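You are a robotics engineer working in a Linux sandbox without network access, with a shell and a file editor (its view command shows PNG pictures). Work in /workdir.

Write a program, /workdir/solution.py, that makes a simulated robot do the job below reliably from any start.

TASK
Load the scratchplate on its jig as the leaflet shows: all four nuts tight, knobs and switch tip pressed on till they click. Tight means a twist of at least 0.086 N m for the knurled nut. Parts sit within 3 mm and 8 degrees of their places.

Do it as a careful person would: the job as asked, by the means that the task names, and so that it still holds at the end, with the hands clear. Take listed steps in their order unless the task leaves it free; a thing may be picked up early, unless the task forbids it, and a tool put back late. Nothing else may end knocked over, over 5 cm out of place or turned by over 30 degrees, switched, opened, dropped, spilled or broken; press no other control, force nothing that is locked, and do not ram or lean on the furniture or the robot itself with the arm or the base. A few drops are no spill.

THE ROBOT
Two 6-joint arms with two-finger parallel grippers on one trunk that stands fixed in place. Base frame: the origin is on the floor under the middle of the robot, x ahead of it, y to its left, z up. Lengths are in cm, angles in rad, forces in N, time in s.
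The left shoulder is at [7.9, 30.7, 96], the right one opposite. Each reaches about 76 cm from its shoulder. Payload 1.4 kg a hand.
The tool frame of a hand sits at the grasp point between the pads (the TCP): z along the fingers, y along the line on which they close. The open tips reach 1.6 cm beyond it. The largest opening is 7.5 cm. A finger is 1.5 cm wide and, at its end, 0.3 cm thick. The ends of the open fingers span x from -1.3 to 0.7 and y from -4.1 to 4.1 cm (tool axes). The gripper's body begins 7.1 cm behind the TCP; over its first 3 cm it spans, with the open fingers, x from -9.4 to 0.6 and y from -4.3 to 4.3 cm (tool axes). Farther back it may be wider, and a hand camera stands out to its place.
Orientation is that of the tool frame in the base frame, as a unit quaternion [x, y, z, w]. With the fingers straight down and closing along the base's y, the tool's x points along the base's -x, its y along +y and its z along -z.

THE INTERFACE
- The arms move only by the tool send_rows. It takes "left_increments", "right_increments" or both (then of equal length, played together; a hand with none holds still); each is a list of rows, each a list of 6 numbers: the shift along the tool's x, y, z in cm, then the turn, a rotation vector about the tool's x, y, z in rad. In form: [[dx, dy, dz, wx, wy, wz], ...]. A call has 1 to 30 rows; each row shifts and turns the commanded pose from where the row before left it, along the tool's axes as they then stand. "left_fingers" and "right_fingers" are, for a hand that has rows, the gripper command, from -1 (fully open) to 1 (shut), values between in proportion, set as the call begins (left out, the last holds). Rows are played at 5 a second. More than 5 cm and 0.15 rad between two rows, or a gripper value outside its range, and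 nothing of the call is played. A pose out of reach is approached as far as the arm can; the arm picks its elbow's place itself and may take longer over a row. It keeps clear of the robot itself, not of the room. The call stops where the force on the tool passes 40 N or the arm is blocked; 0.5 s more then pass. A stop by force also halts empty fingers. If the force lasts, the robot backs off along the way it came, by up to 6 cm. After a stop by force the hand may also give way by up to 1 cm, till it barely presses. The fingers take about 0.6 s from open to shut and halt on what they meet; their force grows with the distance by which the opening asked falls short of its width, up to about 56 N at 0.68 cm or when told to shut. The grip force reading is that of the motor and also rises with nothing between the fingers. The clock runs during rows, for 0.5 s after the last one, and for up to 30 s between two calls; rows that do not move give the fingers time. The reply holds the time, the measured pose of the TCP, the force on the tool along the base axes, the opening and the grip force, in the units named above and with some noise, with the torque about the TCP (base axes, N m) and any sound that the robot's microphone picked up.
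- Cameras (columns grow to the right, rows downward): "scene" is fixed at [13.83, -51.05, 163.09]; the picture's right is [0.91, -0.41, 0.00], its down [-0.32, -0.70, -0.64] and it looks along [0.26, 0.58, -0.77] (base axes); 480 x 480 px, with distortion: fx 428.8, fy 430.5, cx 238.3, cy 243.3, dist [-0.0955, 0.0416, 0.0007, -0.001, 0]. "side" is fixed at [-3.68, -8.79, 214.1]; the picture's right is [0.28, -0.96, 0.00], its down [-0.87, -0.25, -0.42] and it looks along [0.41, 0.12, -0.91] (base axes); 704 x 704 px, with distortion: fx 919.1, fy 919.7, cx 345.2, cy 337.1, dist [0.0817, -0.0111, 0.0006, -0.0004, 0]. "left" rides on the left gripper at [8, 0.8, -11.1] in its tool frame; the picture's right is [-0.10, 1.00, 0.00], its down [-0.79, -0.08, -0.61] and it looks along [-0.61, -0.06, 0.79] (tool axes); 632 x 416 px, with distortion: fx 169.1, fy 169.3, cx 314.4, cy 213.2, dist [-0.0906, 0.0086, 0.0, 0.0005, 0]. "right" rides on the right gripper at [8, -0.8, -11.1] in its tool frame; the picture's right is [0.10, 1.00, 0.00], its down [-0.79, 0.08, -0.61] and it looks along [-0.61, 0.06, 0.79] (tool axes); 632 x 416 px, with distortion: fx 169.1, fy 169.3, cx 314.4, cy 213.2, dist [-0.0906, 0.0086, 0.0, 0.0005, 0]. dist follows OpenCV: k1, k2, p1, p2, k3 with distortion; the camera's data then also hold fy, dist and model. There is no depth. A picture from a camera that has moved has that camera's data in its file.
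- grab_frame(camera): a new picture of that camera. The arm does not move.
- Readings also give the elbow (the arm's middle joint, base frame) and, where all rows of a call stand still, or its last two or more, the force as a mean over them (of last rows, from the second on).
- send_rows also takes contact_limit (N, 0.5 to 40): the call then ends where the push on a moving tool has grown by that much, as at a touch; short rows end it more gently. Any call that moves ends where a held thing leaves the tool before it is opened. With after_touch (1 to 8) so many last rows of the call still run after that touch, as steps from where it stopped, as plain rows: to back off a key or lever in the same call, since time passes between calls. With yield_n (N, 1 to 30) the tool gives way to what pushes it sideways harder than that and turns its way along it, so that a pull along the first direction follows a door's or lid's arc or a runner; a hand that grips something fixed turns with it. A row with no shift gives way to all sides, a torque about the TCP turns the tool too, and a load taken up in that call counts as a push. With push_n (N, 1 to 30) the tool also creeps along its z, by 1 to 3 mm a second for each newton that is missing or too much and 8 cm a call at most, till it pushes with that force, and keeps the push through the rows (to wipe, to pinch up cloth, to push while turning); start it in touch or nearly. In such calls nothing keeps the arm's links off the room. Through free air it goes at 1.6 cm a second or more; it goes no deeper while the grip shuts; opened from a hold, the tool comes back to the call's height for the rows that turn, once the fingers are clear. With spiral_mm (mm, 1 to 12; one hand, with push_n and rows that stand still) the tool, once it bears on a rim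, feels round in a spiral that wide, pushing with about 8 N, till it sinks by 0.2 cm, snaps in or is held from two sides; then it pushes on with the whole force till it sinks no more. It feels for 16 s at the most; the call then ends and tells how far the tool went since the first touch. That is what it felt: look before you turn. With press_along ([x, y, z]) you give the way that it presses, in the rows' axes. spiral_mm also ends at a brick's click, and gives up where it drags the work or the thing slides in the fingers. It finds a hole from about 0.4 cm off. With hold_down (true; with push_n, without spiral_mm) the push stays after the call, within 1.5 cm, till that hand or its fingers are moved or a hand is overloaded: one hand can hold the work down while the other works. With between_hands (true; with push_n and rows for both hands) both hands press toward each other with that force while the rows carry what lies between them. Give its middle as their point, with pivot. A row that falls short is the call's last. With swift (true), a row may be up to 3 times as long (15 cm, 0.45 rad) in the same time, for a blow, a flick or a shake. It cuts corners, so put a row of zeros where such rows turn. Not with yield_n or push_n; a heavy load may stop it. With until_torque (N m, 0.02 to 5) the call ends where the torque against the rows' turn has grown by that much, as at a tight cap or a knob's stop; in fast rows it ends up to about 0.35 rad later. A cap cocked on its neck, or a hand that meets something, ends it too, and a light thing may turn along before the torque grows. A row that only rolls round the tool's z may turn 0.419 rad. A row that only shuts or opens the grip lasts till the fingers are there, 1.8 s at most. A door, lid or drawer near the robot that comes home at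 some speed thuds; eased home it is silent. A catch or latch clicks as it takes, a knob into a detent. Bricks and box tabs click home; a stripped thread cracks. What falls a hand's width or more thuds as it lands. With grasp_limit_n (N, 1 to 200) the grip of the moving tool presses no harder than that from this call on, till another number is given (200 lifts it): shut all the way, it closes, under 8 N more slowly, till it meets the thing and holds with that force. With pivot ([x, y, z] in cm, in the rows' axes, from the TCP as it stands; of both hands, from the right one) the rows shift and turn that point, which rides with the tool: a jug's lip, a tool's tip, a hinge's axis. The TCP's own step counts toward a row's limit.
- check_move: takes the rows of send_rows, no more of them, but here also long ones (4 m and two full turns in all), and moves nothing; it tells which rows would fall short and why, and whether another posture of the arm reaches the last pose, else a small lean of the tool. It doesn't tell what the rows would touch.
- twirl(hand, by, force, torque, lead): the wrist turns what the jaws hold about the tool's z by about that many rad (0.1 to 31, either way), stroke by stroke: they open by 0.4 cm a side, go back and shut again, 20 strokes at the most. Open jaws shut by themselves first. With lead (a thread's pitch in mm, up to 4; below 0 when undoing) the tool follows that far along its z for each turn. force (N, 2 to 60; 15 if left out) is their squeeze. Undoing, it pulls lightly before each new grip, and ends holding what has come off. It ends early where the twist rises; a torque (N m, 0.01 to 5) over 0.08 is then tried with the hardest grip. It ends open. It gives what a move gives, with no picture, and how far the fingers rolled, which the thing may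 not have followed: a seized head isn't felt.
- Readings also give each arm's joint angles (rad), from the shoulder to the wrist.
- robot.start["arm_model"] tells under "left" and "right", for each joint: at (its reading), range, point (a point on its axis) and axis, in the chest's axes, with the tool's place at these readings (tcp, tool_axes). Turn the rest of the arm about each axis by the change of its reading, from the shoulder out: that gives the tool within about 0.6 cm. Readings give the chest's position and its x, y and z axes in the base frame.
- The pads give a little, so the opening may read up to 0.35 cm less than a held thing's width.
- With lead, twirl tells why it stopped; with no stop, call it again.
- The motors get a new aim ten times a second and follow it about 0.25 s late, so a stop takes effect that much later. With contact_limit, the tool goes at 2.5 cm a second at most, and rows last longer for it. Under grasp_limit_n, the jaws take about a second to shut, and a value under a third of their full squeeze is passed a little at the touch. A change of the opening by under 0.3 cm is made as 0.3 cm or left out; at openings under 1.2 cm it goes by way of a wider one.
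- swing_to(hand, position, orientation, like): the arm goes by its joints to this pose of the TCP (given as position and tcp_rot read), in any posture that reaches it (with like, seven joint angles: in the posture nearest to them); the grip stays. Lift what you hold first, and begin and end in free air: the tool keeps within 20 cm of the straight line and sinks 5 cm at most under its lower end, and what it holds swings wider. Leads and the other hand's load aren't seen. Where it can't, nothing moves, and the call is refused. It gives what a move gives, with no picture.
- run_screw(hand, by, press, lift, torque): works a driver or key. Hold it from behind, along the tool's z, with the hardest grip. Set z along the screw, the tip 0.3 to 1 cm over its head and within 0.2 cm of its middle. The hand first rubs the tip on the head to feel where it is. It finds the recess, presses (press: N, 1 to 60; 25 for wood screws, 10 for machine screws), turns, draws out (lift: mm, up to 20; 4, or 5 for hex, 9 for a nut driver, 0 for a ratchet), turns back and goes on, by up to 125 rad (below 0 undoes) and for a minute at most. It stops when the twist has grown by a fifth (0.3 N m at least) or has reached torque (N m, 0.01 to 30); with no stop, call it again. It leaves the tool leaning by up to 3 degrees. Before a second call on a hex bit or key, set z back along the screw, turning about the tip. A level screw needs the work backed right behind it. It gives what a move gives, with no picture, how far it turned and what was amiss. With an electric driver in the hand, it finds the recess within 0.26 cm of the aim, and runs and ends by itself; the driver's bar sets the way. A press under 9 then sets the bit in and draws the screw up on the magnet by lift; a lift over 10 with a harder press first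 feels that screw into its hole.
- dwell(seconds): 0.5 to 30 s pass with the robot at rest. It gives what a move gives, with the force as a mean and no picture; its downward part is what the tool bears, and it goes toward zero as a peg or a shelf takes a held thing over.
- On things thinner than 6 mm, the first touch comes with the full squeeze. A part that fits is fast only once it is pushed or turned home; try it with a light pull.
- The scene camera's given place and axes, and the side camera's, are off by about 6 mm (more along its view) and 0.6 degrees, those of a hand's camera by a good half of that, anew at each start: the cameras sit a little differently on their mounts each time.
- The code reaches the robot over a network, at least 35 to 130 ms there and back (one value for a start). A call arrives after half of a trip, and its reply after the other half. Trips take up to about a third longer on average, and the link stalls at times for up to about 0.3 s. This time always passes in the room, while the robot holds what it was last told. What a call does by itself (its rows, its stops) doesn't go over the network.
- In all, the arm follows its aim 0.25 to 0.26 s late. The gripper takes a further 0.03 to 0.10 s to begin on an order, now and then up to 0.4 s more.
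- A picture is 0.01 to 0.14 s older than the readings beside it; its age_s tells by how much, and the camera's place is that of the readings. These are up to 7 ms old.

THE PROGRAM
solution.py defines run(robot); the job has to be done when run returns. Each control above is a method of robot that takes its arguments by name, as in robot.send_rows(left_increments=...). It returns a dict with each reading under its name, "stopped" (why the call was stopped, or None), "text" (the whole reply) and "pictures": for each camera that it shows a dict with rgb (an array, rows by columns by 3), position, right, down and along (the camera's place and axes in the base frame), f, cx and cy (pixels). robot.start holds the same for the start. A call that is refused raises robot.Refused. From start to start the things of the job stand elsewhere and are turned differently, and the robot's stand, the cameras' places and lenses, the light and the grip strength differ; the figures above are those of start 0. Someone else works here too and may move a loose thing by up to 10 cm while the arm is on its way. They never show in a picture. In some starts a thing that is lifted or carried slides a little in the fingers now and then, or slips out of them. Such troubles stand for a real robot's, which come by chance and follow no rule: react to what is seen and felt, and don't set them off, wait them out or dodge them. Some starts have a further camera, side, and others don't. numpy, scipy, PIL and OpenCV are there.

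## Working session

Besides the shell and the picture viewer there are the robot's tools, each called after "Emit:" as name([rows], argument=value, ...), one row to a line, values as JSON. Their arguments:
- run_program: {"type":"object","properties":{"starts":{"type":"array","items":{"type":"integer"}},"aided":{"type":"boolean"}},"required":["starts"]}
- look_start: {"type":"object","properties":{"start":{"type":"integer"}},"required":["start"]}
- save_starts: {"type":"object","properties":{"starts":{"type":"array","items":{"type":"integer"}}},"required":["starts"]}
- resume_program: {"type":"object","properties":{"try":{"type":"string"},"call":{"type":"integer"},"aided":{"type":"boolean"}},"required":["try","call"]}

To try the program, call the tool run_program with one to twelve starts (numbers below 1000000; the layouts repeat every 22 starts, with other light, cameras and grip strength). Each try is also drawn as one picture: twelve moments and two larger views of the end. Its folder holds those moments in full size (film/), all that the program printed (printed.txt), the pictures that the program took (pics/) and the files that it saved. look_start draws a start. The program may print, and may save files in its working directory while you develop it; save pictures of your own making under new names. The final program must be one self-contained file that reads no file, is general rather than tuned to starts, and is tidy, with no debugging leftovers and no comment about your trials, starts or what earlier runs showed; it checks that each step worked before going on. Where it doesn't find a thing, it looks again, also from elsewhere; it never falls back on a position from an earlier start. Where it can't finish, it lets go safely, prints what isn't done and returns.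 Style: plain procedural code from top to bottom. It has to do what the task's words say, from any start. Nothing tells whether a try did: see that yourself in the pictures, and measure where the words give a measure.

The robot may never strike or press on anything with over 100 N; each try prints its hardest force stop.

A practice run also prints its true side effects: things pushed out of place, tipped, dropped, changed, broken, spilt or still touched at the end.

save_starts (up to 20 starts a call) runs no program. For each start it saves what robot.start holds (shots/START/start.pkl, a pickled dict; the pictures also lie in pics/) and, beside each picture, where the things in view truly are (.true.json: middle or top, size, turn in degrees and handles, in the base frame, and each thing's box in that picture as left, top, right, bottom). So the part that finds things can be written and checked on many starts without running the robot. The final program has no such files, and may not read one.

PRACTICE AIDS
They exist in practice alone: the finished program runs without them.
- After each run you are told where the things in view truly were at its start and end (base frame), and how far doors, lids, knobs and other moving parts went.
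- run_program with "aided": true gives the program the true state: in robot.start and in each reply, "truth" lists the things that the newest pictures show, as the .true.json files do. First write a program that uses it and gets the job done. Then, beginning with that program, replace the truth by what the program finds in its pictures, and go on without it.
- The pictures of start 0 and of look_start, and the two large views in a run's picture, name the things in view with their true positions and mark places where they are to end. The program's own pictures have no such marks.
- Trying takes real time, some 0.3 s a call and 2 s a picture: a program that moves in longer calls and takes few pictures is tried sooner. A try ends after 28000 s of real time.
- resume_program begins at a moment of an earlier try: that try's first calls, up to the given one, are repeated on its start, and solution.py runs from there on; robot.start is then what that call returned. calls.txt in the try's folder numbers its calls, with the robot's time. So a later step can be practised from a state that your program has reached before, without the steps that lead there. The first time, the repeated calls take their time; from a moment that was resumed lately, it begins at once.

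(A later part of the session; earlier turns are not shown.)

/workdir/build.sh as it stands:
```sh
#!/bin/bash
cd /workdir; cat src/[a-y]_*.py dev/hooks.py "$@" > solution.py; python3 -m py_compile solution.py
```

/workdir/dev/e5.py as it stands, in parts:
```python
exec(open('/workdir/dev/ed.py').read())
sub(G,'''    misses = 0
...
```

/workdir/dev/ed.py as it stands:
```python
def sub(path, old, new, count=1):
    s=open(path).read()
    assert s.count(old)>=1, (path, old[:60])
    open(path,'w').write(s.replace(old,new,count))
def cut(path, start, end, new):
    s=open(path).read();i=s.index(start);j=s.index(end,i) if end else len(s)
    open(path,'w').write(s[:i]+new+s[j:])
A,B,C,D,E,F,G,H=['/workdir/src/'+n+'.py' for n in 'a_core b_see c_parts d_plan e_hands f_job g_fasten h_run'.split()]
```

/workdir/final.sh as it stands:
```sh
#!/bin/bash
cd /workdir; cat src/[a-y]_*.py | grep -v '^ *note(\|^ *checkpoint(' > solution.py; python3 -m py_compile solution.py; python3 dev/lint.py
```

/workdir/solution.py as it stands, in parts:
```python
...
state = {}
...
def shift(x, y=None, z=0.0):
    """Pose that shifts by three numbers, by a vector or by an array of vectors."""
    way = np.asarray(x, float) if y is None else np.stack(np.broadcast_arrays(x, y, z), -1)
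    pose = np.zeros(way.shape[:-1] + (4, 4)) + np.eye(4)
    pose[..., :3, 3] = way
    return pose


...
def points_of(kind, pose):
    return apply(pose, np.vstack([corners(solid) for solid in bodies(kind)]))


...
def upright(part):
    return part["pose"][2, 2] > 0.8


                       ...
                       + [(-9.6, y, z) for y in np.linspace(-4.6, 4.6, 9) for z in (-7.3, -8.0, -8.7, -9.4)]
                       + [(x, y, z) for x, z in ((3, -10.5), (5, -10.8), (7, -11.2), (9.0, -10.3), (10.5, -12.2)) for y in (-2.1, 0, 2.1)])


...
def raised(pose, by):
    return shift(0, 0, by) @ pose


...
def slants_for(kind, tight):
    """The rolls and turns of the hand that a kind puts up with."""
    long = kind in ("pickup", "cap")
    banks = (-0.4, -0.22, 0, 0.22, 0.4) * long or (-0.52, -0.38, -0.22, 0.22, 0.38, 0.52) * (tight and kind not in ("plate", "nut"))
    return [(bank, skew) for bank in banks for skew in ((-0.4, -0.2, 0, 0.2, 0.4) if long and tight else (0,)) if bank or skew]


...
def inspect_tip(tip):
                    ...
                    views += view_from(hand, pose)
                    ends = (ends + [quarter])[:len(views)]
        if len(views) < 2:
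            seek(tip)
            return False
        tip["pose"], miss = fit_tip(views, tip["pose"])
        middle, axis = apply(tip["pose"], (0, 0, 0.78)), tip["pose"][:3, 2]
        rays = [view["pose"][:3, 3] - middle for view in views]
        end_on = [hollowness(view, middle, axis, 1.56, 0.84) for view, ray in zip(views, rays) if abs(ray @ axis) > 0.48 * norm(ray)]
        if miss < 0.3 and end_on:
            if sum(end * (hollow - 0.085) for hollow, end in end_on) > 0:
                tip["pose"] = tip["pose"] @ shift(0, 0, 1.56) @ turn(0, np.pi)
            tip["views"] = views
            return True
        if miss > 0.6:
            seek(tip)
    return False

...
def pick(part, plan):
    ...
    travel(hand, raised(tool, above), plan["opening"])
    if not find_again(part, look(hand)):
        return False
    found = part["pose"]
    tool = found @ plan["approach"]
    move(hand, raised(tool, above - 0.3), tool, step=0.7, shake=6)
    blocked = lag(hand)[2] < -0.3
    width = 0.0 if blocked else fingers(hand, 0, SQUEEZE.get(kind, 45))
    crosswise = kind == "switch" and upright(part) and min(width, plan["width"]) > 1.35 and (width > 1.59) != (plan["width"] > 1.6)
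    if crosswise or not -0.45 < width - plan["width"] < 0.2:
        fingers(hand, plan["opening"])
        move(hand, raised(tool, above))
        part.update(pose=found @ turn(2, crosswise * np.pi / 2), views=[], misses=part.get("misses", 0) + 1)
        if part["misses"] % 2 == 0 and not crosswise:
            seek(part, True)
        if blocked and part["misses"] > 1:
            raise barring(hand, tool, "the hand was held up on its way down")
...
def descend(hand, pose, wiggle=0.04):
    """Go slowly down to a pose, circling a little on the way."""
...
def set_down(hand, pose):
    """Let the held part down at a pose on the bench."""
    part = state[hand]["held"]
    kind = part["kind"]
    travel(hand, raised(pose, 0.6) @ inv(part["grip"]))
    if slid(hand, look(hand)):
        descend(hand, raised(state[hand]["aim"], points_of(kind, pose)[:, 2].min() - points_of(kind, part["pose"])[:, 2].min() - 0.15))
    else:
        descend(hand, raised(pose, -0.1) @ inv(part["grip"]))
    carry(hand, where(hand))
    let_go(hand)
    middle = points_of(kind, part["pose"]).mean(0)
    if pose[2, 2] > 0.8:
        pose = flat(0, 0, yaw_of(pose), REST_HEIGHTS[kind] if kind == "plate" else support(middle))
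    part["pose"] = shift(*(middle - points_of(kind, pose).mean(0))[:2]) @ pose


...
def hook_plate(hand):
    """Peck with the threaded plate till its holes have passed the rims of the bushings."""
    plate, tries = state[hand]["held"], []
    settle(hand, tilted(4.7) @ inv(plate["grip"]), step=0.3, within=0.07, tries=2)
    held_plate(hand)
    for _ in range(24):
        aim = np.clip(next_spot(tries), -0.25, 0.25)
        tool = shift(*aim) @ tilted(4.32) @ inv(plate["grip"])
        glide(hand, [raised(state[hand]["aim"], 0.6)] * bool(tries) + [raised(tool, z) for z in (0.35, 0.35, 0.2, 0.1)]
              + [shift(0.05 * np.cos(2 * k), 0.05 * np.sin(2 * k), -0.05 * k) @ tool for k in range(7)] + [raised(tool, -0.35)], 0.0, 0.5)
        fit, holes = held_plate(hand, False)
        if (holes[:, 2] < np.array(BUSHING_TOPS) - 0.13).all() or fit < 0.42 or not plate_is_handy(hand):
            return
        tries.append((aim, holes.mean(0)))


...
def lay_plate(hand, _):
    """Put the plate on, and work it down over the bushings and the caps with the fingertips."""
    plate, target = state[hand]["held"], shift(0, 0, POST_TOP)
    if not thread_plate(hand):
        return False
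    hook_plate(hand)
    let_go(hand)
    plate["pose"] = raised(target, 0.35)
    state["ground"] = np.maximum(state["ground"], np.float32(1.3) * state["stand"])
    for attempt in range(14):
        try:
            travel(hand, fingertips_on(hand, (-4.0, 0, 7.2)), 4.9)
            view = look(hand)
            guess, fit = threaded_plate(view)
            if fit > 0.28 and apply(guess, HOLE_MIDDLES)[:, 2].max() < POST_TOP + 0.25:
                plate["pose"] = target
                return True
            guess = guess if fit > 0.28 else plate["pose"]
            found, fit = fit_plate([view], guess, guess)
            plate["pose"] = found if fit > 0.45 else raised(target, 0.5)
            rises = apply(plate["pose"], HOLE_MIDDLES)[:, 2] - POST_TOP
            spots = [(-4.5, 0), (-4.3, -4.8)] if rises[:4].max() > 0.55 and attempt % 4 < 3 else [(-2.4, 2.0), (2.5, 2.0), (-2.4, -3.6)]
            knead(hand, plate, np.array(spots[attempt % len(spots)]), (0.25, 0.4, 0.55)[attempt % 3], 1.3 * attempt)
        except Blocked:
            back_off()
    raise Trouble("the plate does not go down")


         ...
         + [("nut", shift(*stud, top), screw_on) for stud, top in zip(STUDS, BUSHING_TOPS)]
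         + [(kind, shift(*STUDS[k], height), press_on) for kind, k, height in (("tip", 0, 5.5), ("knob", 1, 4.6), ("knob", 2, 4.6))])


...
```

```bash
cd /workdir; cat src/b_see.py
```

```text
# ---------------------------------------------------------------- pictures

EDGE_BLEED = 0.2


def project(view, points):
    """Pixels of points given in the camera's frame."""
    k1, k2, p1, p2 = view["dist"][:4]
    depth = np.maximum(points[..., 2], 1e-3)
    x, y = points[..., 0] / depth, points[..., 1] / depth
    r2 = np.minimum(x * x + y * y, 12)
    gain = 1 + k1 * r2 + k2 * r2 * r2
    return np.stack([(x * gain + 2 * p1 * x * y + p2 * (r2 + 2 * x * x)) * view["f"] + view["cx"],
                     (y * gain + p1 * (r2 + 2 * y * y) + 2 * p2 * x * y) * view["fy"] + view["cy"]], -1)


def pixels(view, points):
    """Pixels of bench points."""
    return project(view, apply(inv(view["pose"]), points))


def in_frame(view, spots, border=4):
    height, width = view["rgb"].shape[:2]
    return ((spots[..., 0] > border) & (spots[..., 0] < width - 1 - border)
            & (spots[..., 1] > border) & (spots[..., 1] < height - 1 - border))


def sample(image, spots, method=cv2.INTER_CUBIC):
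    grid = np.clip(spots, -1e4, 1e4).astype(np.float32).reshape(len(spots), -1, 2)
    values = cv2.remap(image, grid, None, method, borderMode=cv2.BORDER_REPLICATE)
    return values.reshape(spots.shape[:-1] + image.shape[2:])


def make_view(picture):
    view = {key: picture[key] for key in ("rgb", "f", "cx", "cy")}
    view["fy"] = picture.get("fy", picture["f"])
    view["dist"] = np.array(picture.get("dist", np.zeros(5)), float)
    view["soft"] = cv2.GaussianBlur(picture["rgb"].astype(np.float32), (0, 0), 0.7)
    u, _, v = np.linalg.svd(np.array([picture["right"], picture["down"], picture["along"]]).T)
    view["given"] = shift(picture["position"])
    view["given"][:3, :3] = u @ v
    view["pose"] = inv(state["bench"]) @ view["given"]
    view["hidden"] = np.zeros(picture["rgb"].shape[:2], np.uint8)
    return view


def find_edges(image, spots, normals, span):
    """The steepest fall of brightness along each normal: its place and its steepness."""
    steps = np.arange(-span - 1, span + 1.01, 0.5)
    profile = sample(image, spots[:, None] + steps[None, :, None] * normals[:, None])
    fall, steps = profile[:, :-2] - profile[:, 2:], steps[1:-1]
    best = np.clip(np.argmax(fall * np.exp(-0.3 * (steps / span) ** 2), 1), 1, len(steps) - 2)
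    before, peak, after = (fall[np.arange(len(best)), best + k] for k in (-1, 0, 1))
    offset = steps[best] + 0.5 * np.clip(0.5 * (before - after) / np.minimum(before - 2 * peak + after, -1e-6), -1, 1)
    return spots + offset[:, None] * normals, np.where(abs(offset) < span, peak, 0)


def edge_normals(view, pose, points, along, outward):
    """Pixels of edge points and the picture's normals there, pointing the outward way."""
    spots = project(view, apply(pose, points))
    tangent = project(view, apply(pose, points + 0.01 * along)) - spots
    normals = tangent[:, ::-1] * [1, -1] / (np.linalg.norm(tangent, axis=1, keepdims=True) + 1e-12)
    side = ((project(view, apply(pose, points + 0.01 * outward)) - spots) * normals).sum(1)
    return spots, normals * np.sign(side)[:, None]


# ------------------------------------------------------------- own fingers

FINGER_EDGES = [((-0.49, 0.0, 1.57), (-1.88, 0.0, -0.03), 8, (0, -1, 0)),
                ((-1.88, 0.0, -0.03), (-5.13, 0.24, -3.59), 6, (0, -1, 0)),
                ((0.64, 0.28, 1.6), (0.64, 0.76, -1.16), 8, (0, 1, 0)),
                ((0.64, 0.76, -1.16), (0.66, 2.28, -4.84), 16, (0, 1, 0)),
                ((0.6, 0.0, 1.58), (-0.49, 0.0, 1.57), 2, (0, -1, 0)),
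                ((0.6, 0.1, 1.59), (0.63, 0.18, 1.59), 1, (0, 0, 1))]
FINGER_BLOCKS = [[(0.62, 0, 1.6), (0.62, 0.28, 1.6), (-0.5, 0, 1.6), (0.64, 0.76, -1.16), (0.64, 0, -1.16),
                  (-2.9, 0.07, -1.16)],
                 [(0.64, 0.76, -1.16), (0.64, 0, -1.16), (-2.9, 0.07, -1.16), (0.66, 2.3, -4.84),
                  (0.66, 2.6, -6.7), (-7.5, 0.3, -6.0), (-7.5, 2.6, -7.0)]]
BODY_BLOCKS = [[(x, y, z) for x, z in ((0.7, -6.6), (-9.4, -7), (0.9, -10.4)) for y in (-4.9, 4.9)],
               [(x, y, z) for x in (-7.5, -1.0) for y in (-3.0, 3.0) for z in (-10, -15)]]


def on_finger(points, side, opening):
    return np.asarray(points, float) * [1, side, 1] + [0, side * opening / 2, 0]


def fit_mount(hand, view, opening):
    """Refine where the camera sits on the hand from the outline of the empty fingers."""
    arm = state[hand]
    points, along, outward = [], [], []
    for side in (1, -1):
        for start, end, count, way in FINGER_EDGES:
            start, end = on_finger([start, end], side, opening)
            for share in (np.arange(count) + 0.8) / (count + 0.6):
                points.append(start + share * (end - start))
                along.append(end - start)
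                outward.append(np.multiply(way, [1, side, 1]))
    points, along, outward = np.array(points), np.array(along), np.array(outward)
    grey = view["soft"].mean(2)
    spread = np.array([0.25, 0.25, 0.35, 0.004, 0.004, 0.004])
    offset = to_six(inv(CAMERA_MOUNT[hand]) @ arm["mount"])
    for span in (3, 2) if len(arm["finger_edges"]) > 2 else (10, 7, 5, 3, 2):
        spots, normals = edge_normals(view, inv(arm["mount"]), points, along, outward)
        found, steep = find_edges(-grey, spots, normals, span)
        good = (steep > 5) & (sample(grey, found - 1.6 * normals) < 80)
        edges = arm["finger_edges"] + [(points[good], found[good], normals[good])]
        known, seen, ways = (np.vstack(column) for column in zip(*edges))

        def misses(six):
            spots = project(view, apply(inv(CAMERA_MOUNT[hand] @ to_pose(six)), known))
            return ((spots - seen) * ways).sum(1) - EDGE_BLEED

        for _ in range(3):
            miss, slope = jacobian(misses, offset)
            weight = 4 / (1 + (miss / max(0.3, span / 5)) ** 2) / np.sqrt(len(edges))
            offset = offset - np.linalg.solve(slope.T @ (weight[:, None] * slope) + np.diag(spread ** -2),
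                                              slope.T @ (weight * miss) + offset / spread ** 2)
        arm["mount"] = CAMERA_MOUNT[hand] @ to_pose(offset)
    arm["finger_edges"] = edges


def hand_mask(hand, view, opening):
    """Pixels that the hand itself covers."""
    mask = np.zeros(view["rgb"].shape[:2], np.uint8)
    blocks = [on_finger(block, side, opening) for block in FINGER_BLOCKS for side in (1, -1)] + BODY_BLOCKS
    for block in blocks:
        spots = project(view, apply(inv(state[hand]["mount"]), block))
        cv2.fillConvexPoly(mask, cv2.convexHull(np.round(spots * 16).astype(np.int32)), 1, shift=4)
    return cv2.dilate(mask, np.ones((3, 3), np.uint8))


# ----------------------------------------------------------------- the jig

SLOTS = [(2.5, 7.6), (2.5, 2.0), (2.5, -3.6)]
STUDS = [(-4.8, 4.8), (-4.8, 0.0), (-4.8, -4.8), (-3.6, -9.5)]


def oblong(length, width, radius=0.0, middle=(0, 0), count=5):
    """Outline of a rectangle with round corners, anticlockwise."""
    outline = []
    for k, (sx, sy) in enumerate(((1, 1), (-1, 1), (-1, -1), (1, -1))):
        for angle in (k + np.linspace(0, 1, count if radius else 1)) * np.pi / 2:
            point = (sx * (length / 2 - radius) + radius * np.cos(angle), sy * (width / 2 - radius) + radius * np.sin(angle))
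            if not outline or min(norm(np.subtract(point, outline[i])) for i in (0, -1)) > 1e-6:
                outline.append(point)
    return np.array(outline) + middle


def disc(diameter, middle=(0, 0), count=24):
    angles = np.arange(count) * 2 * np.pi / count
    return np.c_[np.cos(angles), np.sin(angles)] * diameter / 2 + middle


def pot_pocket(middle):
    angles = np.linspace(-1.78, 1.78, 15)
    return np.vstack([np.c_[np.cos(angles), np.sin(angles)] * 1.235, [(-1.945, 0.845), (-1.945, -0.845)]]) + middle


JIG_OUTLINE = oblong(18.0, 26.6, 0.86)
POCKETS = ([oblong(8.44, 2.49, 1.245, slot, 7) for slot in SLOTS]
           + [oblong(1.7, 1.9, 0, STUDS[0]), pot_pocket(STUDS[1]), pot_pocket(STUDS[2]), oblong(2.48, 1.99, 0, STUDS[3])])


def edge_points(outline, height, spacing, sign=1):
    """Points, tangents and outward normals along an anticlockwise outline."""
    rows = []
    for start, end in zip(outline, np.roll(outline, -1, 0)):
        length = norm(end - start)
        dx, dy = (end - start) / length
        count = max(1, int(round(length / spacing)))
        for share in (np.arange(count) + 0.75) / (count + 0.5):
            rows.append([[*(start + share * (end - start)), height], [dx, dy, 0], [sign * dy, -sign * dx, 0]])
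    return np.array(rows)


JIG_EDGES = np.vstack([edge_points(JIG_OUTLINE, JIG_TOP, 0.55)]
                      + [edge_points(pocket, JIG_TOP, 0.45, -1) for pocket in POCKETS])


def track_jig(view, pose, spans, spread, edges=JIG_EDGES):
    """Camera pose from the jig's edges: the pose, its information matrix, the edges that agree and that show."""
    points, along, outward = edges.transpose(1, 0, 2)
    red, warmth = view["soft"][..., 0].copy(), view["soft"][..., 0] - view["soft"][..., 2]
    hidden = cv2.dilate(view["hidden"], np.ones((5, 5), np.uint8))
    offset = np.zeros(6)
    for span in spans:
        into = inv(pose @ to_pose(offset))
        spots, normals = edge_normals(view, into, points, along, outward)
        found, steep = find_edges(red, spots, normals, span)
        inside = sample(red, found - 2 * normals)
        usable = (apply(into, points)[:, 2] > 1) & in_frame(view, spots) & (sample(hidden, spots, cv2.INTER_NEAREST) == 0)
        good = usable & (steep > 6) & (sample(warmth, found - 2 * normals) > 0.27 * inside)
        if good.sum() < 25:
            return pose, np.zeros((6, 6)), 0, int(usable.sum())

        def misses(six):
            spots = project(view, apply(inv(pose @ to_pose(six)), points[good]))
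            return ((spots - found[good]) * normals[good]).sum(1) + EDGE_BLEED

        for _ in range(3):
            miss, slope = jacobian(misses, offset)
            weight = 4 / (1 + (miss / max(0.3, span / 6)) ** 2)
            information = slope.T @ (weight[:, None] * slope)
            offset = offset - np.linalg.solve(information + np.diag(spread ** -2),
                                              slope.T @ (weight * miss) + offset / spread ** 2)
    return pose @ to_pose(offset), information, int((abs(miss) < 0.7).sum()), int(usable.sum())


def catch_jig(view, pose, edges=JIG_EDGES):
    """Like track_jig, but from a camera pose that may be several degrees off."""
    points, _, outward = edges.transpose(1, 0, 2)
    soft = cv2.GaussianBlur(view["soft"], (0, 0), 1.4)
    woodiness = np.clip(soft[..., 0] - soft[..., 2], 0, None) * soft[..., 0]
    sides = np.stack([apply(inv(pose), points + k * outward) for k in (-0.5, 0.5)])
    scores = []
    for a in np.linspace(-0.16, 0.16, 19):
        for b in np.linspace(-0.16, 0.16, 19):
            for c in (-0.08, 0.0, 0.08):
                values = sample(woodiness, project(view, apply(to_pose([0, 0, 0, a, b, c]), sides)), cv2.INTER_LINEAR)
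                scores.append(((values[0] - values[1]).sum(), (a, b, c)))
    spread = np.array([3, 3, 3, 0.2, 0.2, 0.2])
    fits = [track_jig(view, pose @ inv(to_pose([0, 0, 0, *angles])), (12, 8, 6, 4, 3, 2, 2), spread, edges)
            for _, angles in sorted(scores, reverse=True)[:4]]
    return max(fits, key=lambda fit: fit[2])


def look(hand, steady=True):
    """A picture of a hand's camera, with its bench pose and that of the tool. steady: the hand touches nothing."""
    arm = state[hand]
    if arm["hurried"]:
        state["reply"], arm["hurried"] = state["robot"].dwell(seconds=0.5), False
    view = make_view(state["robot"].grab_frame(camera=hand)["pictures"][hand])
    view["hand"], view["opening"] = hand, reading(hand, "gripper_width")
    if arm["held"] is None and view["opening"] > 4.5 and len(arm["finger_edges"]) < 10:
        fit_mount(hand, view, view["opening"])
    view["mount"], view["hidden"] = arm["mount"], hand_mask(hand, view, view["opening"])
    view["read"] = view["given"] @ inv(CAMERA_MOUNT[hand])
    view["read"][:3, 3] = reading(hand, "position")
    arm["drift"] = np.eye(4)
    view["pose"] = true_pose(hand, view["read"]) @ arm["mount"]
    locate(view, steady)
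    return view


def locate(view, steady):
    """Correct a view's pose by the jig, where that shows, and teach the arm from it."""
    hand, arm = view["hand"], state[view["hand"]]
    carry(hand, view["pose"] @ inv(arm["mount"]))
    shown = np.ones(len(JIG_EDGES), bool)
    for planes in solids(state["parts"]):
        shown &= ~behind(JIG_EDGES[:, 0], view["pose"][:3, 3], planes, -0.15)
    if len(arm["sights"]) < 3:
        pose, information, agreeing, usable = catch_jig(view, view["pose"], JIG_EDGES[shown])
    else:
        spread = np.array([0.1, 0.1, 0.08, 0.004, 0.004, 0.004]) * max(1, 20 / len(arm["sights"]))
        pose, information, agreeing, usable = track_jig(view, view["pose"], (5, 3, 2, 2), spread, JIG_EDGES[shown])
    if agreeing > max(40 if arm["sights"] else 90, 0.65 * usable):
        view["pose"] = pose
        if steady:
            cover = inv(information + np.eye(6)) + np.diag(np.array([0.05, 0.05, 0.05, 0.0015, 0.0015, 0.0015]) ** 2)
            arm["sights"].append((view["read"], pose, np.linalg.cholesky(inv(cover)).T))
            calibrate(hand)
        arm["drift"] = inv(true_pose(hand, view["read"])) @ pose @ inv(arm["mount"])
    view["tool"] = view["pose"] @ inv(arm["mount"])
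    carry(hand, view["tool"])


def from_above(view, height, xs, ys):
    """The picture laid out on a level plane, rows along x, and where it is valid."""
    grid = np.stack([*np.meshgrid(xs, ys, indexing="ij"), np.full((len(xs), len(ys)), height)], -1)
    points = apply(inv(view["pose"]), grid)
    spots = project(view, points)
    valid = (points[..., 2] > 1) & in_frame(view, spots, 1) & (sample(view["hidden"], spots, cv2.INTER_NEAREST) == 0)
    return sample(view["soft"], spots, cv2.INTER_LINEAR), valid


def jig_guesses(view):
    """Scored places (x, y, yaw) where the view shows something like the jig."""
    cell = 0.5
    xs, ys = np.arange(5, 105, cell), np.arange(-70, 90, cell)
    image, valid = from_above(view, JIG_TOP, xs, ys)
    wood = ((image[..., 0] > 1.45 * image[..., 2]) & (image[..., 0] > 1.03 * image[..., 1])
            & (image[..., 1] > 0.68 * image[..., 0]) & (image[..., 0] > 100))
    evidence = np.where(valid, np.where(wood, 1.0, -1.0), 0).astype(np.float32)
    guesses = []
    for yaw in np.arange(-np.pi, np.pi, rad(6)):
        stencil = np.zeros((81, 81), np.float32)
        for outlines, value in (([oblong(22, 30.6, 2)], -1.2), ([JIG_OUTLINE], 1), (POCKETS, -3)):
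            for outline in outlines:
                spots = outline @ turn(2, yaw)[:2, :2].T / cell + 40
                cv2.fillConvexPoly(stencil, np.round(spots[:, ::-1] * 16).astype(np.int32), value, shift=4)
        scores = cv2.filter2D(evidence, -1, stencil - 0.15 * (stencil > 0), borderType=cv2.BORDER_CONSTANT)
        i, j = np.unravel_index(np.argmax(scores), scores.shape)
        guesses.append((float(scores[i, j]), xs[i], ys[j], yaw))
    return sorted(guesses, reverse=True)[:2]


def set_bench(pose):
    aims = {hand: read_pose(hand, state[hand]["aim"]) for hand in SIDE}
    state["bench"] = pose
    for hand in SIDE:
        state[hand]["aim"] = true_pose(hand, aims[hand])


def find_jig():
    """Set the bench frame: guess from all cameras, confirm with the left hand's."""
    robot, level = state["robot"], shift(0, 0, BENCH_HEIGHT)
    fixed = [name for name in robot.start["pictures"] if name not in SIDE]
    for corner, heading in (((40, 26, 19), 0.0), ((34, 20, 20), -0.35), ((32, 28, 20), 0.45), ((46, 18, 20), -0.2)):
        set_bench(level)
        move("left", hand_pose(corner, heading, 0.35), rest=3)
        views = [make_view(robot.grab_frame(camera=name)["pictures"][name]) for name in fixed]
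        view = make_view(robot.grab_frame(camera="left")["pictures"]["left"])
        fit_mount("left", view, reading("left", "gripper_width"))
        view["hidden"] = hand_mask("left", view, reading("left", "gripper_width"))
        for _, x, y, yaw in sorted(sum((jig_guesses(one) for one in views + [view]), []), reverse=True):
            bench = level @ flat(x, y, yaw)
            agreeing, usable = catch_jig(view, inv(bench) @ view["given"])[2:]
            if agreeing > max(150, 0.55 * usable):
                for one in views:
                    seen, _, count, _ = track_jig(one, inv(bench) @ one["given"], (4, 3, 2, 2),
                                                  np.array([1, 1, 1, 0.03, 0.03, 0.05]))
                    if count > 200:
                        found = one["given"] @ inv(seen)
                        bench = level @ flat(found[0, 3], found[1, 3], yaw_of(found))
                set_bench(bench)
                return
    raise Trouble("the jig was not found")
```

```bash
cd /workdir; sed -n 420,670p src/c_parts.py
```

```text
def fit_tip(views, pose):
    """The tip's pose near a guess, standing or lying, and how far its blots are from that in the worst view."""
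    middle = apply(pose, (0, 0, 0.78))
    blots = [amber_blot(view, middle) for view in views]
    if any(blot is None for blot in blots):
        return pose, np.inf
    eyes, rays, axes = (np.array(column) for column in zip(*blots))
    across, normals = np.eye(3) - rays[:, :, None] * rays[:, None], np.cross(rays, axes)
    way = np.linalg.eigh(normals[:, :2].T @ normals[:, :2])[1][:, 0]
    way = way * np.copysign(1, way @ pose[:2, 2])
    fits = []
    for height, stance in ((0.78, turn(1, np.pi * (pose[2, 2] < -0.8)) @ shift(0, 0, -0.78)), (0.42, LYING)):
        z = support(middle) + height
        x, y = np.linalg.solve(across.sum(0)[:2, :2], np.einsum("nij,nj->i", across, eyes - [0, 0, z])[:2])
        found = flat(x, y, np.arctan2(way[1], way[0]), z) @ stance
        misses = np.linalg.norm(np.einsum("nij,nj->ni", across, eyes - [x, y, z]), axis=1)
        fits.append((found, float(np.hypot(misses, 0.7 * normals @ found[:3, 2]).max())))
    return min(fits, key=lambda fit: fit[1])


def hollowness(view, middle, axis, length, diameter):
    """How much the end of a round part toward the camera looks like a dark hole in a lighter ring.

    Also which end that is: 1 is the one that the axis points to."""
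    ray = view["pose"][:3, 3] - middle
    end, across, on_face = np.sign(ray @ axis), np.linalg.svd(ray[None])[2][1:], np.linalg.svd(axis[None])[2][1:]
    centres = middle + end * axis * length / 2 + HOLE_GRID[6:-6, 6:-6].reshape(-1, 1, 2) @ across
    red = view["rgb"][..., 0].astype(np.float32)
    face = sample(red, pixels(view, centres + np.vstack([(0, 0), disc(0.72 * diameter, count=10)]) @ on_face))
    side = sample(red, pixels(view, middle + disc(0.3, count=6) @ across)).mean()
    return float((np.sort(face[:, 1:], 1)[:, :2].mean(1) - face[:, 0]).max() / side), end


# The colours of each kind's solids, and how it may lie when it has fallen: its tilt and its turn about its own axis.
COATS = {"pickup": ("black", "coil copper", "black"), "cap": ("cream",), "switch": ("steel",) * 3,
         "pot": ("steel", "coil amber", "steel", "brass amber"), "jack": ("black", "steel"), "knob": ("black",), "nut": ("brass",)}
SIDEWAYS = [(np.pi / 2, 0), (np.pi / 2, np.pi / 2)]
FALLEN = {"pickup": [(1.85, 0), (np.pi, 0)], "cap": [(np.pi / 2, 0)], "switch": SIDEWAYS, "jack": SIDEWAYS,
          "pot": [(tilt, spin) for tilt in (np.pi / 2, 1.94) for spin in (0.23, np.pi - 0.23)], "knob": [(np.pi / 2, 0)], "nut": []}

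# The holes that tell a kind's two ends apart: their places along its x, their width, and the end that they are in.
HOLES = {"cap": (np.linspace(-2.6, 2.6, 6), 0.5, 1), "knob": ((0.0,), 0.6, -1)}


def coat_scores(views, kind, poses, others=()):
    """From 0 to 1: how well the colours in the views fit each of many poses, all near the middle one."""
    middle, total, count = poses[len(poses) // 2], np.zeros(len(poses)), 0
    hiding = list(others) + solids([dict(kind=kind, pose=middle)])
    for solid, colours in zip(SHAPES[kind], COATS[kind]):
        rim, low, high = solid["rim"][::2, 0], solid["bottom"], solid["top"]
        inner = rim.mean(0) + 0.6 * (rim - rim.mean(0))
        points = np.vstack([inner + [0, 0, z] for z in (low, high)]
                           + [rim + [0, 0, z] for z in np.linspace(low, high, int((high - low) / 0.4) + 2)[1:-1]])
        for view in views:
            shown = shown_edges(view, points[:, None], middle, hiding)[:, 0]
            if len(shown):
                if colours not in view:
                    view[colours] = likeness(tints(view), colours)
                total += sample(view[colours], spots_at(view, poses, shown), cv2.INTER_LINEAR).sum(1)
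                count += len(shown)
    return total / (count + 5)


def centre_of(kind, pose):
    points = points_of(kind, np.eye(4))
    return apply(pose, (points.min(0) + points.max(0)) / 2)


def right_way_up(views, kind, pose):
    """A cap or a knob fits its edges either way up: the pose that has its holes where the views show them."""
    places, width, holed_end = HOLES[kind]
    length, axis, seen = SHAPES[kind][0]["top"], pose[:3, 2], {}
    for view in views:
        ray = view["pose"][:3, 3] - centre_of(kind, pose)
        if abs(ray @ axis) > 0.45 * norm(ray):
            hollows = [hollowness(view, apply(pose, (x, 0, length / 2)), axis, length, 2.3 * width) for x in places]
            hollow, end = np.median(hollows, 0)
            seen[end] = min(seen.get(end, np.inf), hollow)
    wrong = holed_end * sum(end * (hollow - 0.3) for end, hollow in seen.items()) < 0
    return pose @ shift(0, 0, length) @ turn(0, np.pi) if wrong else pose


def clash(kind, pose, others):
    """The share of a part at a pose that would lie inside other solids."""
    centre = centre_of(kind, pose)
    points = centre + 0.7 * (points_of(kind, pose) - centre)
    inside = [(points @ planes[:, :3].T + planes[:, 3]).max(1) < 0 for planes in others]
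    return float(np.any(inside, 0).mean())


def fit_stance(views, kind, point, others, bias):
    """The best of all the ways in which a kind can rest near a point: how well edges and colours fit, and its pose.

    bias is what it counts for to be upright."""
    def best(poses):
        scores = edge_scores(views, SHAPES[kind], poses, others) + coat_scores(views, kind, poses, others)
        return float(scores.max()) - clash(kind, poses[np.argmax(scores)], others), poses[np.argmax(scores)]

    def refined(pose):
        pose = best(nudges(pose, 0.24, 7, np.linspace(-0.16, 0.16, 9)))[1]
        level, tipped = (best(fit_pose(views, SHAPES[kind], pose, spread, others, shift(centre_of(kind, pose)), spans)[0][None])
                         for spread, spans in ((LEVEL, (2, 1.5)), (np.array([0.3, 0.3, 0.3, 0.2, 0.2, 0.1]), (4, 3, 2, 1.5))))
        floating = points_of(kind, tipped[1])[:, 2].min() > support(point) + 0.5
        return tipped if tipped[0] > level[0] + 0.12 and not floating else level

    def rank(fit):
        return fit[0] + bias * (fit[1][2, 2] > 0.8)

    fits = []
    for tilt, spin in [(0, 0)] + FALLEN[kind]:
        stance = turn(0, tilt) @ turn(2, spin) @ shift(-centre_of(kind, np.eye(4)))
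        period = 2 * np.pi if np.sin(tilt) > 0.1 else PERIODS.get(kind, np.pi)
        fits += [best(nudges(flat(*point[:2], yaw) @ grounded(kind, stance, support(point)), 1.2, 13))
                 for yaw in np.arange(0, max(period - 0.01, 0.01), np.pi / 10)]
    return max((refined(pose) for _, pose in sorted(fits, key=rank)[-6:]), key=rank)


def blots(views, kind, near, count):
    """The points where something new with a kind's colours lies on the bench or the jig; those near a point come first."""
    xs, ys = np.arange(*BENCH_REGION[:2], CELL), np.arange(*BENCH_REGION[2:], CELL)
    grid = np.stack(np.meshgrid(xs, ys, indexing="ij"), -1)
    index, tops = cells(grid), level_tops()
    plate = (paint(of_kind("plate")) > paint([]))[index]
    known = cv2.dilate(paint(state["parts"]) - tops, round_kernel(0.3))[index] > 0
    was_free = (cv2.dilate(np.float32(state["bare"]), round_kernel(1.2)) + tops)[index] > 0
    own, plain, shell = (colour_layer(views, colours, tops[index] + 0.6, xs, ys)
                         for colours in (" ".join(COATS[kind]), "green wood", "shell"))
    layer = own * (1 - np.where(plate, shell, plain)) ** 2 * (was_free & ~known & (grid[..., 0] < 10))
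    size = np.ptp(points_of(kind, np.eye(4)), axis=0).max() ** 0.5 / CELL
    scores = cv2.GaussianBlur(layer, (0, 0), 0.35 * size) - cv2.GaussianBlur(layer, (0, 0), 1.2 * size)
    scores = scores / (1 + ((grid - near[:2]) ** 2).sum(-1) / 200)
    points = []
    for _ in range(count):
        i, j = np.unravel_index(np.argmax(scores), scores.shape)
        points.append(np.array([xs[i], ys[j], tops[index][i, j] + 0.8]))
        scores[max(0, i - 8):i + 9, max(0, j - 8):j + 9] = -9
    return points


def pin_down(views, kind, pose, reach_by=0.4, others=(), any_yaw=False):
    """Best pose of a resting part near a guess, and how well its edges and its colours fit."""
    period = PERIODS.get(kind, np.pi) if abs(pose[2, 2]) > 0.8 else 2 * np.pi
    yaws = np.linspace(-0.12, 0.12, 7) * (0.4 if kind in ("plate", "strip") else 1) if period else (0.0,)
    about = shift(pose[:3, 3])
    fits = []
    for yaw in np.arange(0, period - 0.01, np.pi if kind == "tip" else np.pi / 12) if any_yaw and period else (0.0,):
        guess = about @ turn(2, yaw) @ inv(about) @ pose
        found, edges = search_pose(views, SHAPES[kind], nudges(guess, reach_by, 2 * int(reach_by / 0.1) + 1, yaws), others)
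        fits.append((edges + 0.6 * colour_match(views, kind, found), edges, found))
    _, edges, found = max(fits, key=lambda fit: fit[0])
    if kind == "pot":
        fits = [search_pose(views, SHAPES[kind], nudges(found @ turn(2, yaw), 0.12, 5), others)
                for yaw in np.linspace(-0.28, 0.28, 15)]
        found, edges = max(fits, key=lambda fit: fit[1] - 0.25 * (not any_yaw) * abs(yaw_of(inv(pose) @ fit[0])))
    found, _ = fit_pose(views, SHAPES[kind], found, LEVEL * [1, 1, 1, 1, 1, period > 0], others, shift(found[:3, 3]))
    return found, edges, colour_match(views, kind, found)


def fit_plate(views, pose, pivot):
    """The plate's pose near a guess, from which it may have slid and tipped about a frame, and how well its edges fit."""
    shape, others = SHAPES["plate"], solids([part for part in state["parts"] if part["kind"] != "plate"])

    def edge_on(guess):  # all its edges then fall on one line, which fits any straight edge in the picture
        return abs(apply(inv(guess), views[0]["pose"][:3, 3])[2] - PLATE_THICKNESS / 2) < 0.6

    def refined(guess):
        for spans in ((4, 3), (2, 1.5, 1.5)):
            guess, fit = fit_pose(views, shape, guess, np.array([0.3, 0.3, 0.4, 0.05, 0.05, 0.03]), others, None, spans)
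        return (pose, 0.0) if edge_on(guess) else (guess, fit)

    best = refined(pose)
    if best[1] < 0.5:
        x, y, z = (grid.ravel() for grid in np.meshgrid(np.linspace(-1.4, 1.4, 15), (-0.2, 0, 0.2), np.linspace(-1.4, 1.4, 15)))
        groups = [pivot @ shift(x, y, z) @ turn(1, pitch) @ turn(0, roll) @ inv(pivot) @ pose
                  for pitch in np.linspace(-0.54, 0.54, 37) for roll in (np.linspace(-0.16, 0.16, 9) if abs(pitch) < 0.25 else (0,))]
        groups = [group[abs(apply(inv(group), views[0]["pose"][:3, 3])[:, 2]) > 0.8] for group in groups]
        guesses = [search_pose(views, shape, group, others) for group in groups if len(group)]
        found = max((refined(guess) for guess, _ in sorted(guesses, key=lambda guess: -guess[1])[:6]), key=lambda fit: fit[1])
        if found[1] > best[1] + 0.08:
            return found
    return best


def plate_colour(view, poses, edges, band):
    """For each of some poses: how much more a view has the plate's colour a band's width inside its edges than outside."""
    if "shell" not in view:
        view["shell"] = np.where(view["hidden"], np.float32(0.4), likeness(tints(view), "shell"))
    inside, outside = (sample(view["shell"], spots_at(view, poses, edges[:, 0] + way * edges[:, 2]), cv2.INTER_LINEAR)
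                       for way in (-band, band))
    return (inside - outside).mean(1)


def threaded_plate(view):
    """The likeliest pose of a plate that has the studs in its holes, by its colour, and how well that fits."""
    rise, pitch, roll = (grid.ravel() for grid in np.meshgrid(
        np.arange(-0.1, 1.3, 0.05), np.arange(-0.2, 0.03, 0.01), np.arange(-0.06, 0.061, 0.015)))
    poses = shift(*STUDS[1], POST_TOP + rise) @ turn(1, pitch) @ turn(0, roll) @ inv(shift(*STUDS[1]))
    scores = plate_colour(view, poses, edge_points(PLATE_OUTLINE, 0.15, 0.4), 0.25)
    return poses[np.argmax(scores)], float(scores.max())


def fallen_plate(views, pose):
    """Like fit_plate for a plate that may lie anyhow near a pose; it is first caught by its colour, in a narrowing search."""
    middle, spread, draw = to_six(pose), np.array([3.0, 3.0, 2.0, 0.15, 0.15, 0.25]), np.random.default_rng(0)
    for _ in range(22):
        sixes = middle + spread * draw.standard_normal((300, 6))
        poses = np.array([to_pose(six) for six in sixes])
        best = sixes[np.argsort(-sum(plate_colour(view, poses, SHAPES["plate"][::2], 0.6) for view in views))[:25]]
        middle, spread = best.mean(0), 0.5 * spread + 0.6 * best.std(0)
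    return fit_plate(views, to_pose(middle), to_pose(middle))


def overlap(kind, pose, part):
    """Whether a kind at a pose would stand where another part is."""
    points = apply(inv(part["pose"]) @ pose, [corners(solid).mean(0) for solid in bodies(kind)])
    return any((points @ solid["planes"][:-2, :3].T + solid["planes"][:-2, 3]).max(1).min() < 0.3
               for solid in bodies(part["kind"]))


def along_strip(views, strip):
    """The places on the strip whose edges look most like a nut."""
    found = []
    for x in np.arange(-9.0, 9.1, 0.6):
        guess = resting("nut", *apply(strip["pose"], [x, 0, 0])[:2], 0.0)
        pose, edges = search_pose(nearest_views(views, guess, 5), SHAPES["nut"], nudges(guess, 0.3, 7))
        found.append((edges, pose[0, 3], pose[1, 3], 0.0))
    return sorted(found, reverse=True)


def identify(views, kind, known, region):
    """Likely loose parts of a kind that are not among the known ones, with their scores, the best first."""
    strips = [part for part in known if part["kind"] == "strip"]
    if kind == "nut":
        guesses = sum((along_strip(views, strip) for strip in strips), [])
        known = [part for part in known if part["kind"] != "strip"]
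    else:
        guesses = candidates(views, kind, region, COUNTS[kind] + 5)
    found = []
    for score, x, y, yaw in guesses:
        pose = resting(kind, x, y, yaw)
        if score > 0.15 and not any(overlap(kind, pose, part) for part in known + [one for _, one in found]):
            near = nearest_views(views, pose, 5)
            pose, edges, match = pin_down(near, kind, pose, 0.4, [JIG_BODY["planes"]], kind in ("pot", "jack", "switch", "tip"))
            found.append((score + edges + match, dict(kind=kind, pose=pose, placed=False, views=[])))
    return sorted(found, key=lambda one: -one[0])
```

```bash
cd /workdir; cp solution.py /tmp/before.py; python3 - <<'E'
exec(open('/workdir/dev/ed.py').read())
sub(C,'''         "pot": ("steel", "coil amber", "steel", "brass amber"), "jack": ("black", "steel"), "knob": ("black",), "nut": ("brass",)}''',
'''         "pot": ("steel", "coil amber", "steel", "brass amber"), "jack": ("black", "steel"), "knob": ("black",),
         "nut": ("brass",)}''')
sub(C,''' for spin in (0.23, np.pi - 0.23)], "knob": [(np.pi / 2, 0)], "nut": []}''',''' for spin in (0.23, np.pi - 0.23)],
          "knob": [(np.pi / 2, 0)], "nut": []}''')
sub(C,'''for pitch in np.linspace(-0.54, 0.54, 37) for roll in''','''for pitch in np.linspace(-0.54, 0.54, 37)
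                  for roll in''')
sub(D,''' (10.5, -12.2)) for y in (-2.1, 0, 2.1)])''',''' (10.5, -12.2))
                          for y in (-2.1, 0, 2.1)])''')
sub(D,'''    banks = (-0.4, -0.22, 0, 0.22, 0.4) * long or (-0.52, -0.38, -0.22, 0.22, 0.38, 0.52) * (tight and kind not in ("plate", "nut"))''',
'''    banks = ((-0.4, -0.22, 0, 0.22, 0.4) * long
             or (-0.52, -0.38, -0.22, 0.22, 0.38, 0.52) * (tight and kind not in ("plate", "nut")))''')
sub(E,'''for view, ray in zip(views, rays) if abs(ray @ axis) > 0.48''','''for view, ray in zip(views, rays)
                  if abs(ray @ axis) > 0.48''')
sub(E,'''    crosswise = kind == "switch" and upright(part) and min(width, plan["width"]) > 1.35 and (width > 1.59) != (plan["width"] > 1.6)''',
'''    crosswise = (kind == "switch" and upright(part) and min(width, plan["width"]) > 1.35
                 and (width > 1.59) != (plan["width"] > 1.6))''')
sub(E,'''        descend(hand, raised(state[hand]["aim"], points_of(kind, pose)[:, 2].min() - points_of(kind, part["pose"])[:, 2].min() - 0.15))''',
'''        above = points_of(kind, part["pose"])[:, 2].min() - points_of(kind, pose)[:, 2].min()
        descend(hand, raised(state[hand]["aim"], -above - 0.15))''')
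sub(F,''' for k in range(7)] + [raised(tool, -0.35)], 0.0, 0.5)''',''' for k in range(7)]
              + [raised(tool, -0.35)], 0.0, 0.5)''')
sub(F,'''            spots = [(-4.5, 0), (-4.3, -4.8)] if rises[:4].max() > 0.55 and attempt % 4 < 3 else [(-2.4, 2.0), (2.5, 2.0), (-2.4, -3.6)]''',
'''            on_studs = rises[:4].max() > 0.55 and attempt % 4 < 3
            spots = [(-4.5, 0), (-4.3, -4.8)] if on_studs else [(-2.4, 2.0), (2.5, 2.0), (-2.4, -3.6)]''')
sub(H,''' press_on) for kind, k, height in''',''' press_on)
            for kind, k, height in''')
E
./final.sh; awk 'length>120' solution.py | wc -l;  awk 'length>124 {print FNR": "$0}' solution.py
```

```text
unused top []
lines 2808 long []
56
513:             point = (sx * (length / 2 - radius) + radius * np.cos(angle), sy * (width / 2 - radius) + radius * np.sin(angle))
825:         grain = np.dstack([(across ** 2 - down ** 2).mean(2), 2 * (across * down).mean(2), (across ** 2 + down ** 2).mean(2)])
925:         view["tints"] = values - (np.median(green, 0) if len(green) > 500 else np.array([4.6, -0.15, -0.23])).astype(np.float32)
1220:         level, tipped = (best(fit_pose(views, SHAPES[kind], pose, spread, others, shift(centre_of(kind, pose)), spans)[0][None])
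1221:                          for spread, spans in ((LEVEL, (2, 1.5)), (np.array([0.3, 0.3, 0.3, 0.2, 0.2, 0.1]), (4, 3, 2, 1.5))))
1292:         x, y, z = (grid.ravel() for grid in np.meshgrid(np.linspace(-1.4, 1.4, 15), (-0.2, 0, 0.2), np.linspace(-1.4, 1.4, 15)))
1298:         found = max((refined(guess) for guess, _ in sorted(guesses, key=lambda guess: -guess[1])[:6]), key=lambda fit: fit[1])
1323:     """Like fit_plate for a plate that may lie anyhow near a pose; it is first caught by its colour, in a narrowing search."""
1363:             pose, edges, match = pin_down(near, kind, pose, 0.4, [JIG_BODY["planes"]], kind in ("pot", "jack", "switch", "tip"))
1454: BODY_PROBES = np.array([(x, y, z) for x in np.linspace(0.7, -9.4, 7) for y in np.linspace(-4.6, 4.6, 7) for z in (-7, -10.2)]
1468:     tips, roots = (np.vstack([on_finger(probes, side, opening) for side in (1, -1)]) for probes in (TIP_PROBES, ROOT_PROBES))
1628:     "switch": [(0, 0, 1.75, 2.25, 1.76, ALONG, 0), (0, 0, 1.75, 2.25, 1.53, ACROSS, 0), (0, 0, 2.62, 3.0, 0.87, ANY_WAY, 1.2)],
1693:     return [(bank, skew) for bank in banks for skew in ((-0.4, -0.2, 0, 0.2, 0.4) if long and tight else (0,)) if bank or skew]
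1740:         return [[resting(kind, STAND[0] + dx, STAND[1] + dy, yaw) for dy, yaw in ((0.8, 0), (1.5, 0), (1.3, -0.15), (0.7, -0.3))]
1768:             best = dict(merit=scores.max(), hand=hand, path=path, approach=inv(part["pose"]) @ tools[likely[np.argmax(scores)]])
1794:     spots = apply(pose, (top["rim"][:, 0] - 0.3 * top["rim"][:, 2])[::2] + [0, 0, top["top"]]) if flat_top else column[inside][:1]
1951:         np.arange(24) * np.pi / 12, np.arange(-0.3, 1.0, 0.15), (0.6, 0.75, 0.9), (13.0, 15.0, 17.0, 20.0, 23.0), indexing="ij"))
2012:             state["parts"] += [part for score, part in identify(views, kind, state["parts"], region)[:missing] if score > least]
2566:     glide(hand, shift(ways * np.cos(angles), ways * np.sin(angles)) @ tool, 0.3 - 0.12 * np.sin(steps * np.pi / 2) ** 2, 0.5)
2775:          + [(kind, shift(*STUDS[k], SEATS[kind][0]), insert) for kind, k in (("pot", 1), ("pot", 2), ("jack", 3), ("switch", 0))]
```

```bash
cd /workdir; cp -r src dev/src_ctx15b; ./build.sh dev/empty.py; time python3 dev/mock.py dev/empty.py 23 41 2>&1 | tail -12; ./build.sh dev/empty.py; tail -5 solution.py
```

```text
  File "SRC", line 2611, in lay_plate
  File "SRC", line 1318, in threaded_plate
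  File "SRC", line 1307, in plate_colour
KeyError: 'hidden'

   calls 156 pics 81 robot 426s cpu 29s
Traceback (most recent call last):
  File "/workdir/dev/mock.py", line 40, in <module>
    RUN='008_start'+n;BENCH=views(RUN)[0]['bench'];st=pickle.load(open('shots/%d/start.pkl'%(int(n)%22),'rb'));r=Mock(st);t=time.time()
                            ~~~~~^^^^^
  File "<string>", line 14, in views
FileNotFoundError: [Errno 2] No such file or directory: '/workdir/runs/008_start41/views.pkl'
    for p in state['parts']: p.setdefault('views',[])
_track0=track_jig;_AG=[None]
def track_jig(*a,**k):
    r=_track0(*a,**k);_AG[0]=r[2:];return r
def agree(): return _AG[0]
real	0m29.534s
user	0m29.504s
sys	0m0.164s
```

```bash
cd /workdir; cat dev/mock.py dev/mock_extra.py
```

```text
# logic test without physics or pictures: python3 dev/mock.py dev/eN.py run [run...]
exec(open('/workdir/dev/off.py').read())
import time,traceback,copy
K={**pickle.load(open('dev/known0.pkl','rb')),**pickle.load(open('dev/known1.pkl','rb'))}
VERB=os.environ.get('V')
def note(*w):
    if VERB or str(w[0]).isupper(): print('   ',*[round(x,2) if isinstance(x,float) else x for x in w])
class Mock:
    class Refused(Exception): pass
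    def __init__(s,start):
        s.start=start;s.r=dict(start);s.P={};s.n=0
        for h in SIDE:
            P=shift(start[h+'_position']);P[:3,:3]=Rotation.from_quat(start[h+'_tcp_rot']).as_matrix();s.P[h]=P
    def send_rows(s,**k):
        s.n+=1;s.r=dict(s.r,stopped=None,text='')
        for h in SIDE:
            for row in k.get(h+'_increments',[]):
                f=3 if k.get('swift') else 1;assert norm(row[:3])<=5*f and (norm(row[3:])<=0.15*f or norm(row[3:5])<1e-6),row
                s.P[h]=s.P[h]@to_pose(row);s.r['time_s']+=0.2
            if h+'_fingers' in k:
                w=(1-k[h+'_fingers'])*3.75;s.r[h+'_gripper_width']=w if w>0.01 else state.get('mock_width',0)
            s.r[h+'_position']=s.P[h][:3,3].copy();s.r[h+'_tcp_rot']=Rotation.from_matrix(s.P[h][:3,:3]).as_quat()
        s.r['time_s']+=0.7;return s.r
    def dwell(s,seconds): return s.r
def look(hand,steady=True):
    t=where(hand);carry(hand,t);state['pics']=state.get('pics',0)+1;state[hand]['sights']=[0]*9
    return dict(tool=t,agree=0,fixed=True,hand=hand,pose=t@CAMERA_MOUNT[hand])
def pin_down(views,kind,pose,*a,**k): return pose,0.8,0.8
def fit_pose(views,shape,pose,*a,**k): return pose,0.9
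def search_pose(views,shape,poses,*a,**k): return poses[len(poses)//2],0.9
def find_jig(): move('left',hand_pose((40,26,19),0,0.35));set_bench(BENCH)
def add_missing(*a,**k): state['parts']=copy.deepcopy(K[RUN]);return True
_mr=map_room
def map_room(v): _mr([v for v in views(RUN) if v['hand']=='left'])
_pick=pick
def pick(part,plan): state['mock_width']=plan['width']-0.1;return _pick(part,plan)
exec(open(sys.argv[1]).read())
if os.path.exists('dev/mock_extra.py'): exec(open('dev/mock_extra.py').read())
for n in sys.argv[2:]:
    RUN='008_start'+n;BENCH=views(RUN)[0]['bench'];st=pickle.load(open('shots/%d/start.pkl'%(int(n)%22),'rb'));r=Mock(st);t=time.time()
    print('==',n,BENCH[:2,3].round())
    try: main(r)
    except Exception: print(traceback.format_exc()[-600:])
    print('   calls',r.n,'pics',state.get('pics'),'robot %.0fs cpu %.0fs'%(r.r['time_s'],time.time()-t))
def tr(p): return None
def checkpoint(w=''): print('  ',w,'%.0f'%state['reply']['time_s'],end='')
def fit_tip(v,p): return p,0.1
def hollowness(v,m,a,*k): return (0.0,1) if (v['pose'][:3,3]-m)@a>0 else (1.2,-1)
_it=inspect_tip
def inspect_tip(t):
    if os.environ.get('FLIP') and not state.get('flipped'): state['flipped']=1;t['pose']=t['pose']@shift(0,0,1.56)@turn(0,np.pi)
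    return _it(t)
def fit_plate(v,p,piv):
    return (p if state['left']['held'] or state['right']['held'] or not state.setdefault('nrub',0) else shift(0,0,3.6)),0.7
_rub=knead
def knead(*a): state['nrub']=1;return _rub(*a)
def shown_edges(*a): return np.zeros((3,3,3))
_sw=swing
def swing(hand,*a,**k):
    state['mock_width']=1.5;x=_sw(hand,*a,**k)
    if 'until_torque' in k: state['reply']['stopped']='torque'
    return x
_gl=glide
def glide(hand,poses,depths=0.0,shake=0.8):
    x=_gl(hand,poses if np.max(depths)!=0.3 else list(poses)+[raised(poses[-1],-0.2)],0.0,shake)
    if np.max(depths)>1: state['heard'].append('snap')
    return x
def add_missing(*a,**k):
    state['parts']=copy.deepcopy(K[RUN])
    for p in state['parts']:
        p['views']=[]
        if p['kind']=='nut': p['pose'][2,3]=1.32
        if p['kind']=='tip': p['pose'][2,3]=0.42
    return True
if 'main' not in globals(): main=run
def seek(part,fallen=False): print('SEEK',end=' ')
def edge_scores(v,s,poses,o=()): return np.zeros(len(poses))
```

```bash
cd /workdir; cat >> dev/mock_extra.py <<'E'
def threaded_plate(v): return (shift(0,0,3.6),0.5) if state.get('nrub') else (shift(0,0,4.2),0.5)
E
python3 dev/mock.py dev/empty.py 23 26 2>&1 | tail -12; ./build.sh dev/empty.py; grep -c "def fetch" solution.py
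```

```text
== 23 [65. 23.]
   pickup 66   pickup 92   pickup 117   cap 144   cap 172   cap 200   pot 231   pot 306   jack 332   switch 361   plate 445   nut 519   nut 596   nut 672   nut 747   tip 860   knob 891   knob 920The scratchplate is loaded.
   calls 337 pics 144 robot 924s cpu 50s
== 26 [65. 23.]
   pickup 66   pickup 92   pickup 120   cap 152   cap 187   cap 220   pot 247   pot 276   jack 307   switch 338   plate 432   nut 507   nut 582   nut 656   nut 727   tip 837   knob 871SEEK    knob 912The scratchplate is loaded.
   calls 329 pics 137 robot 916s cpu 37s
1
```

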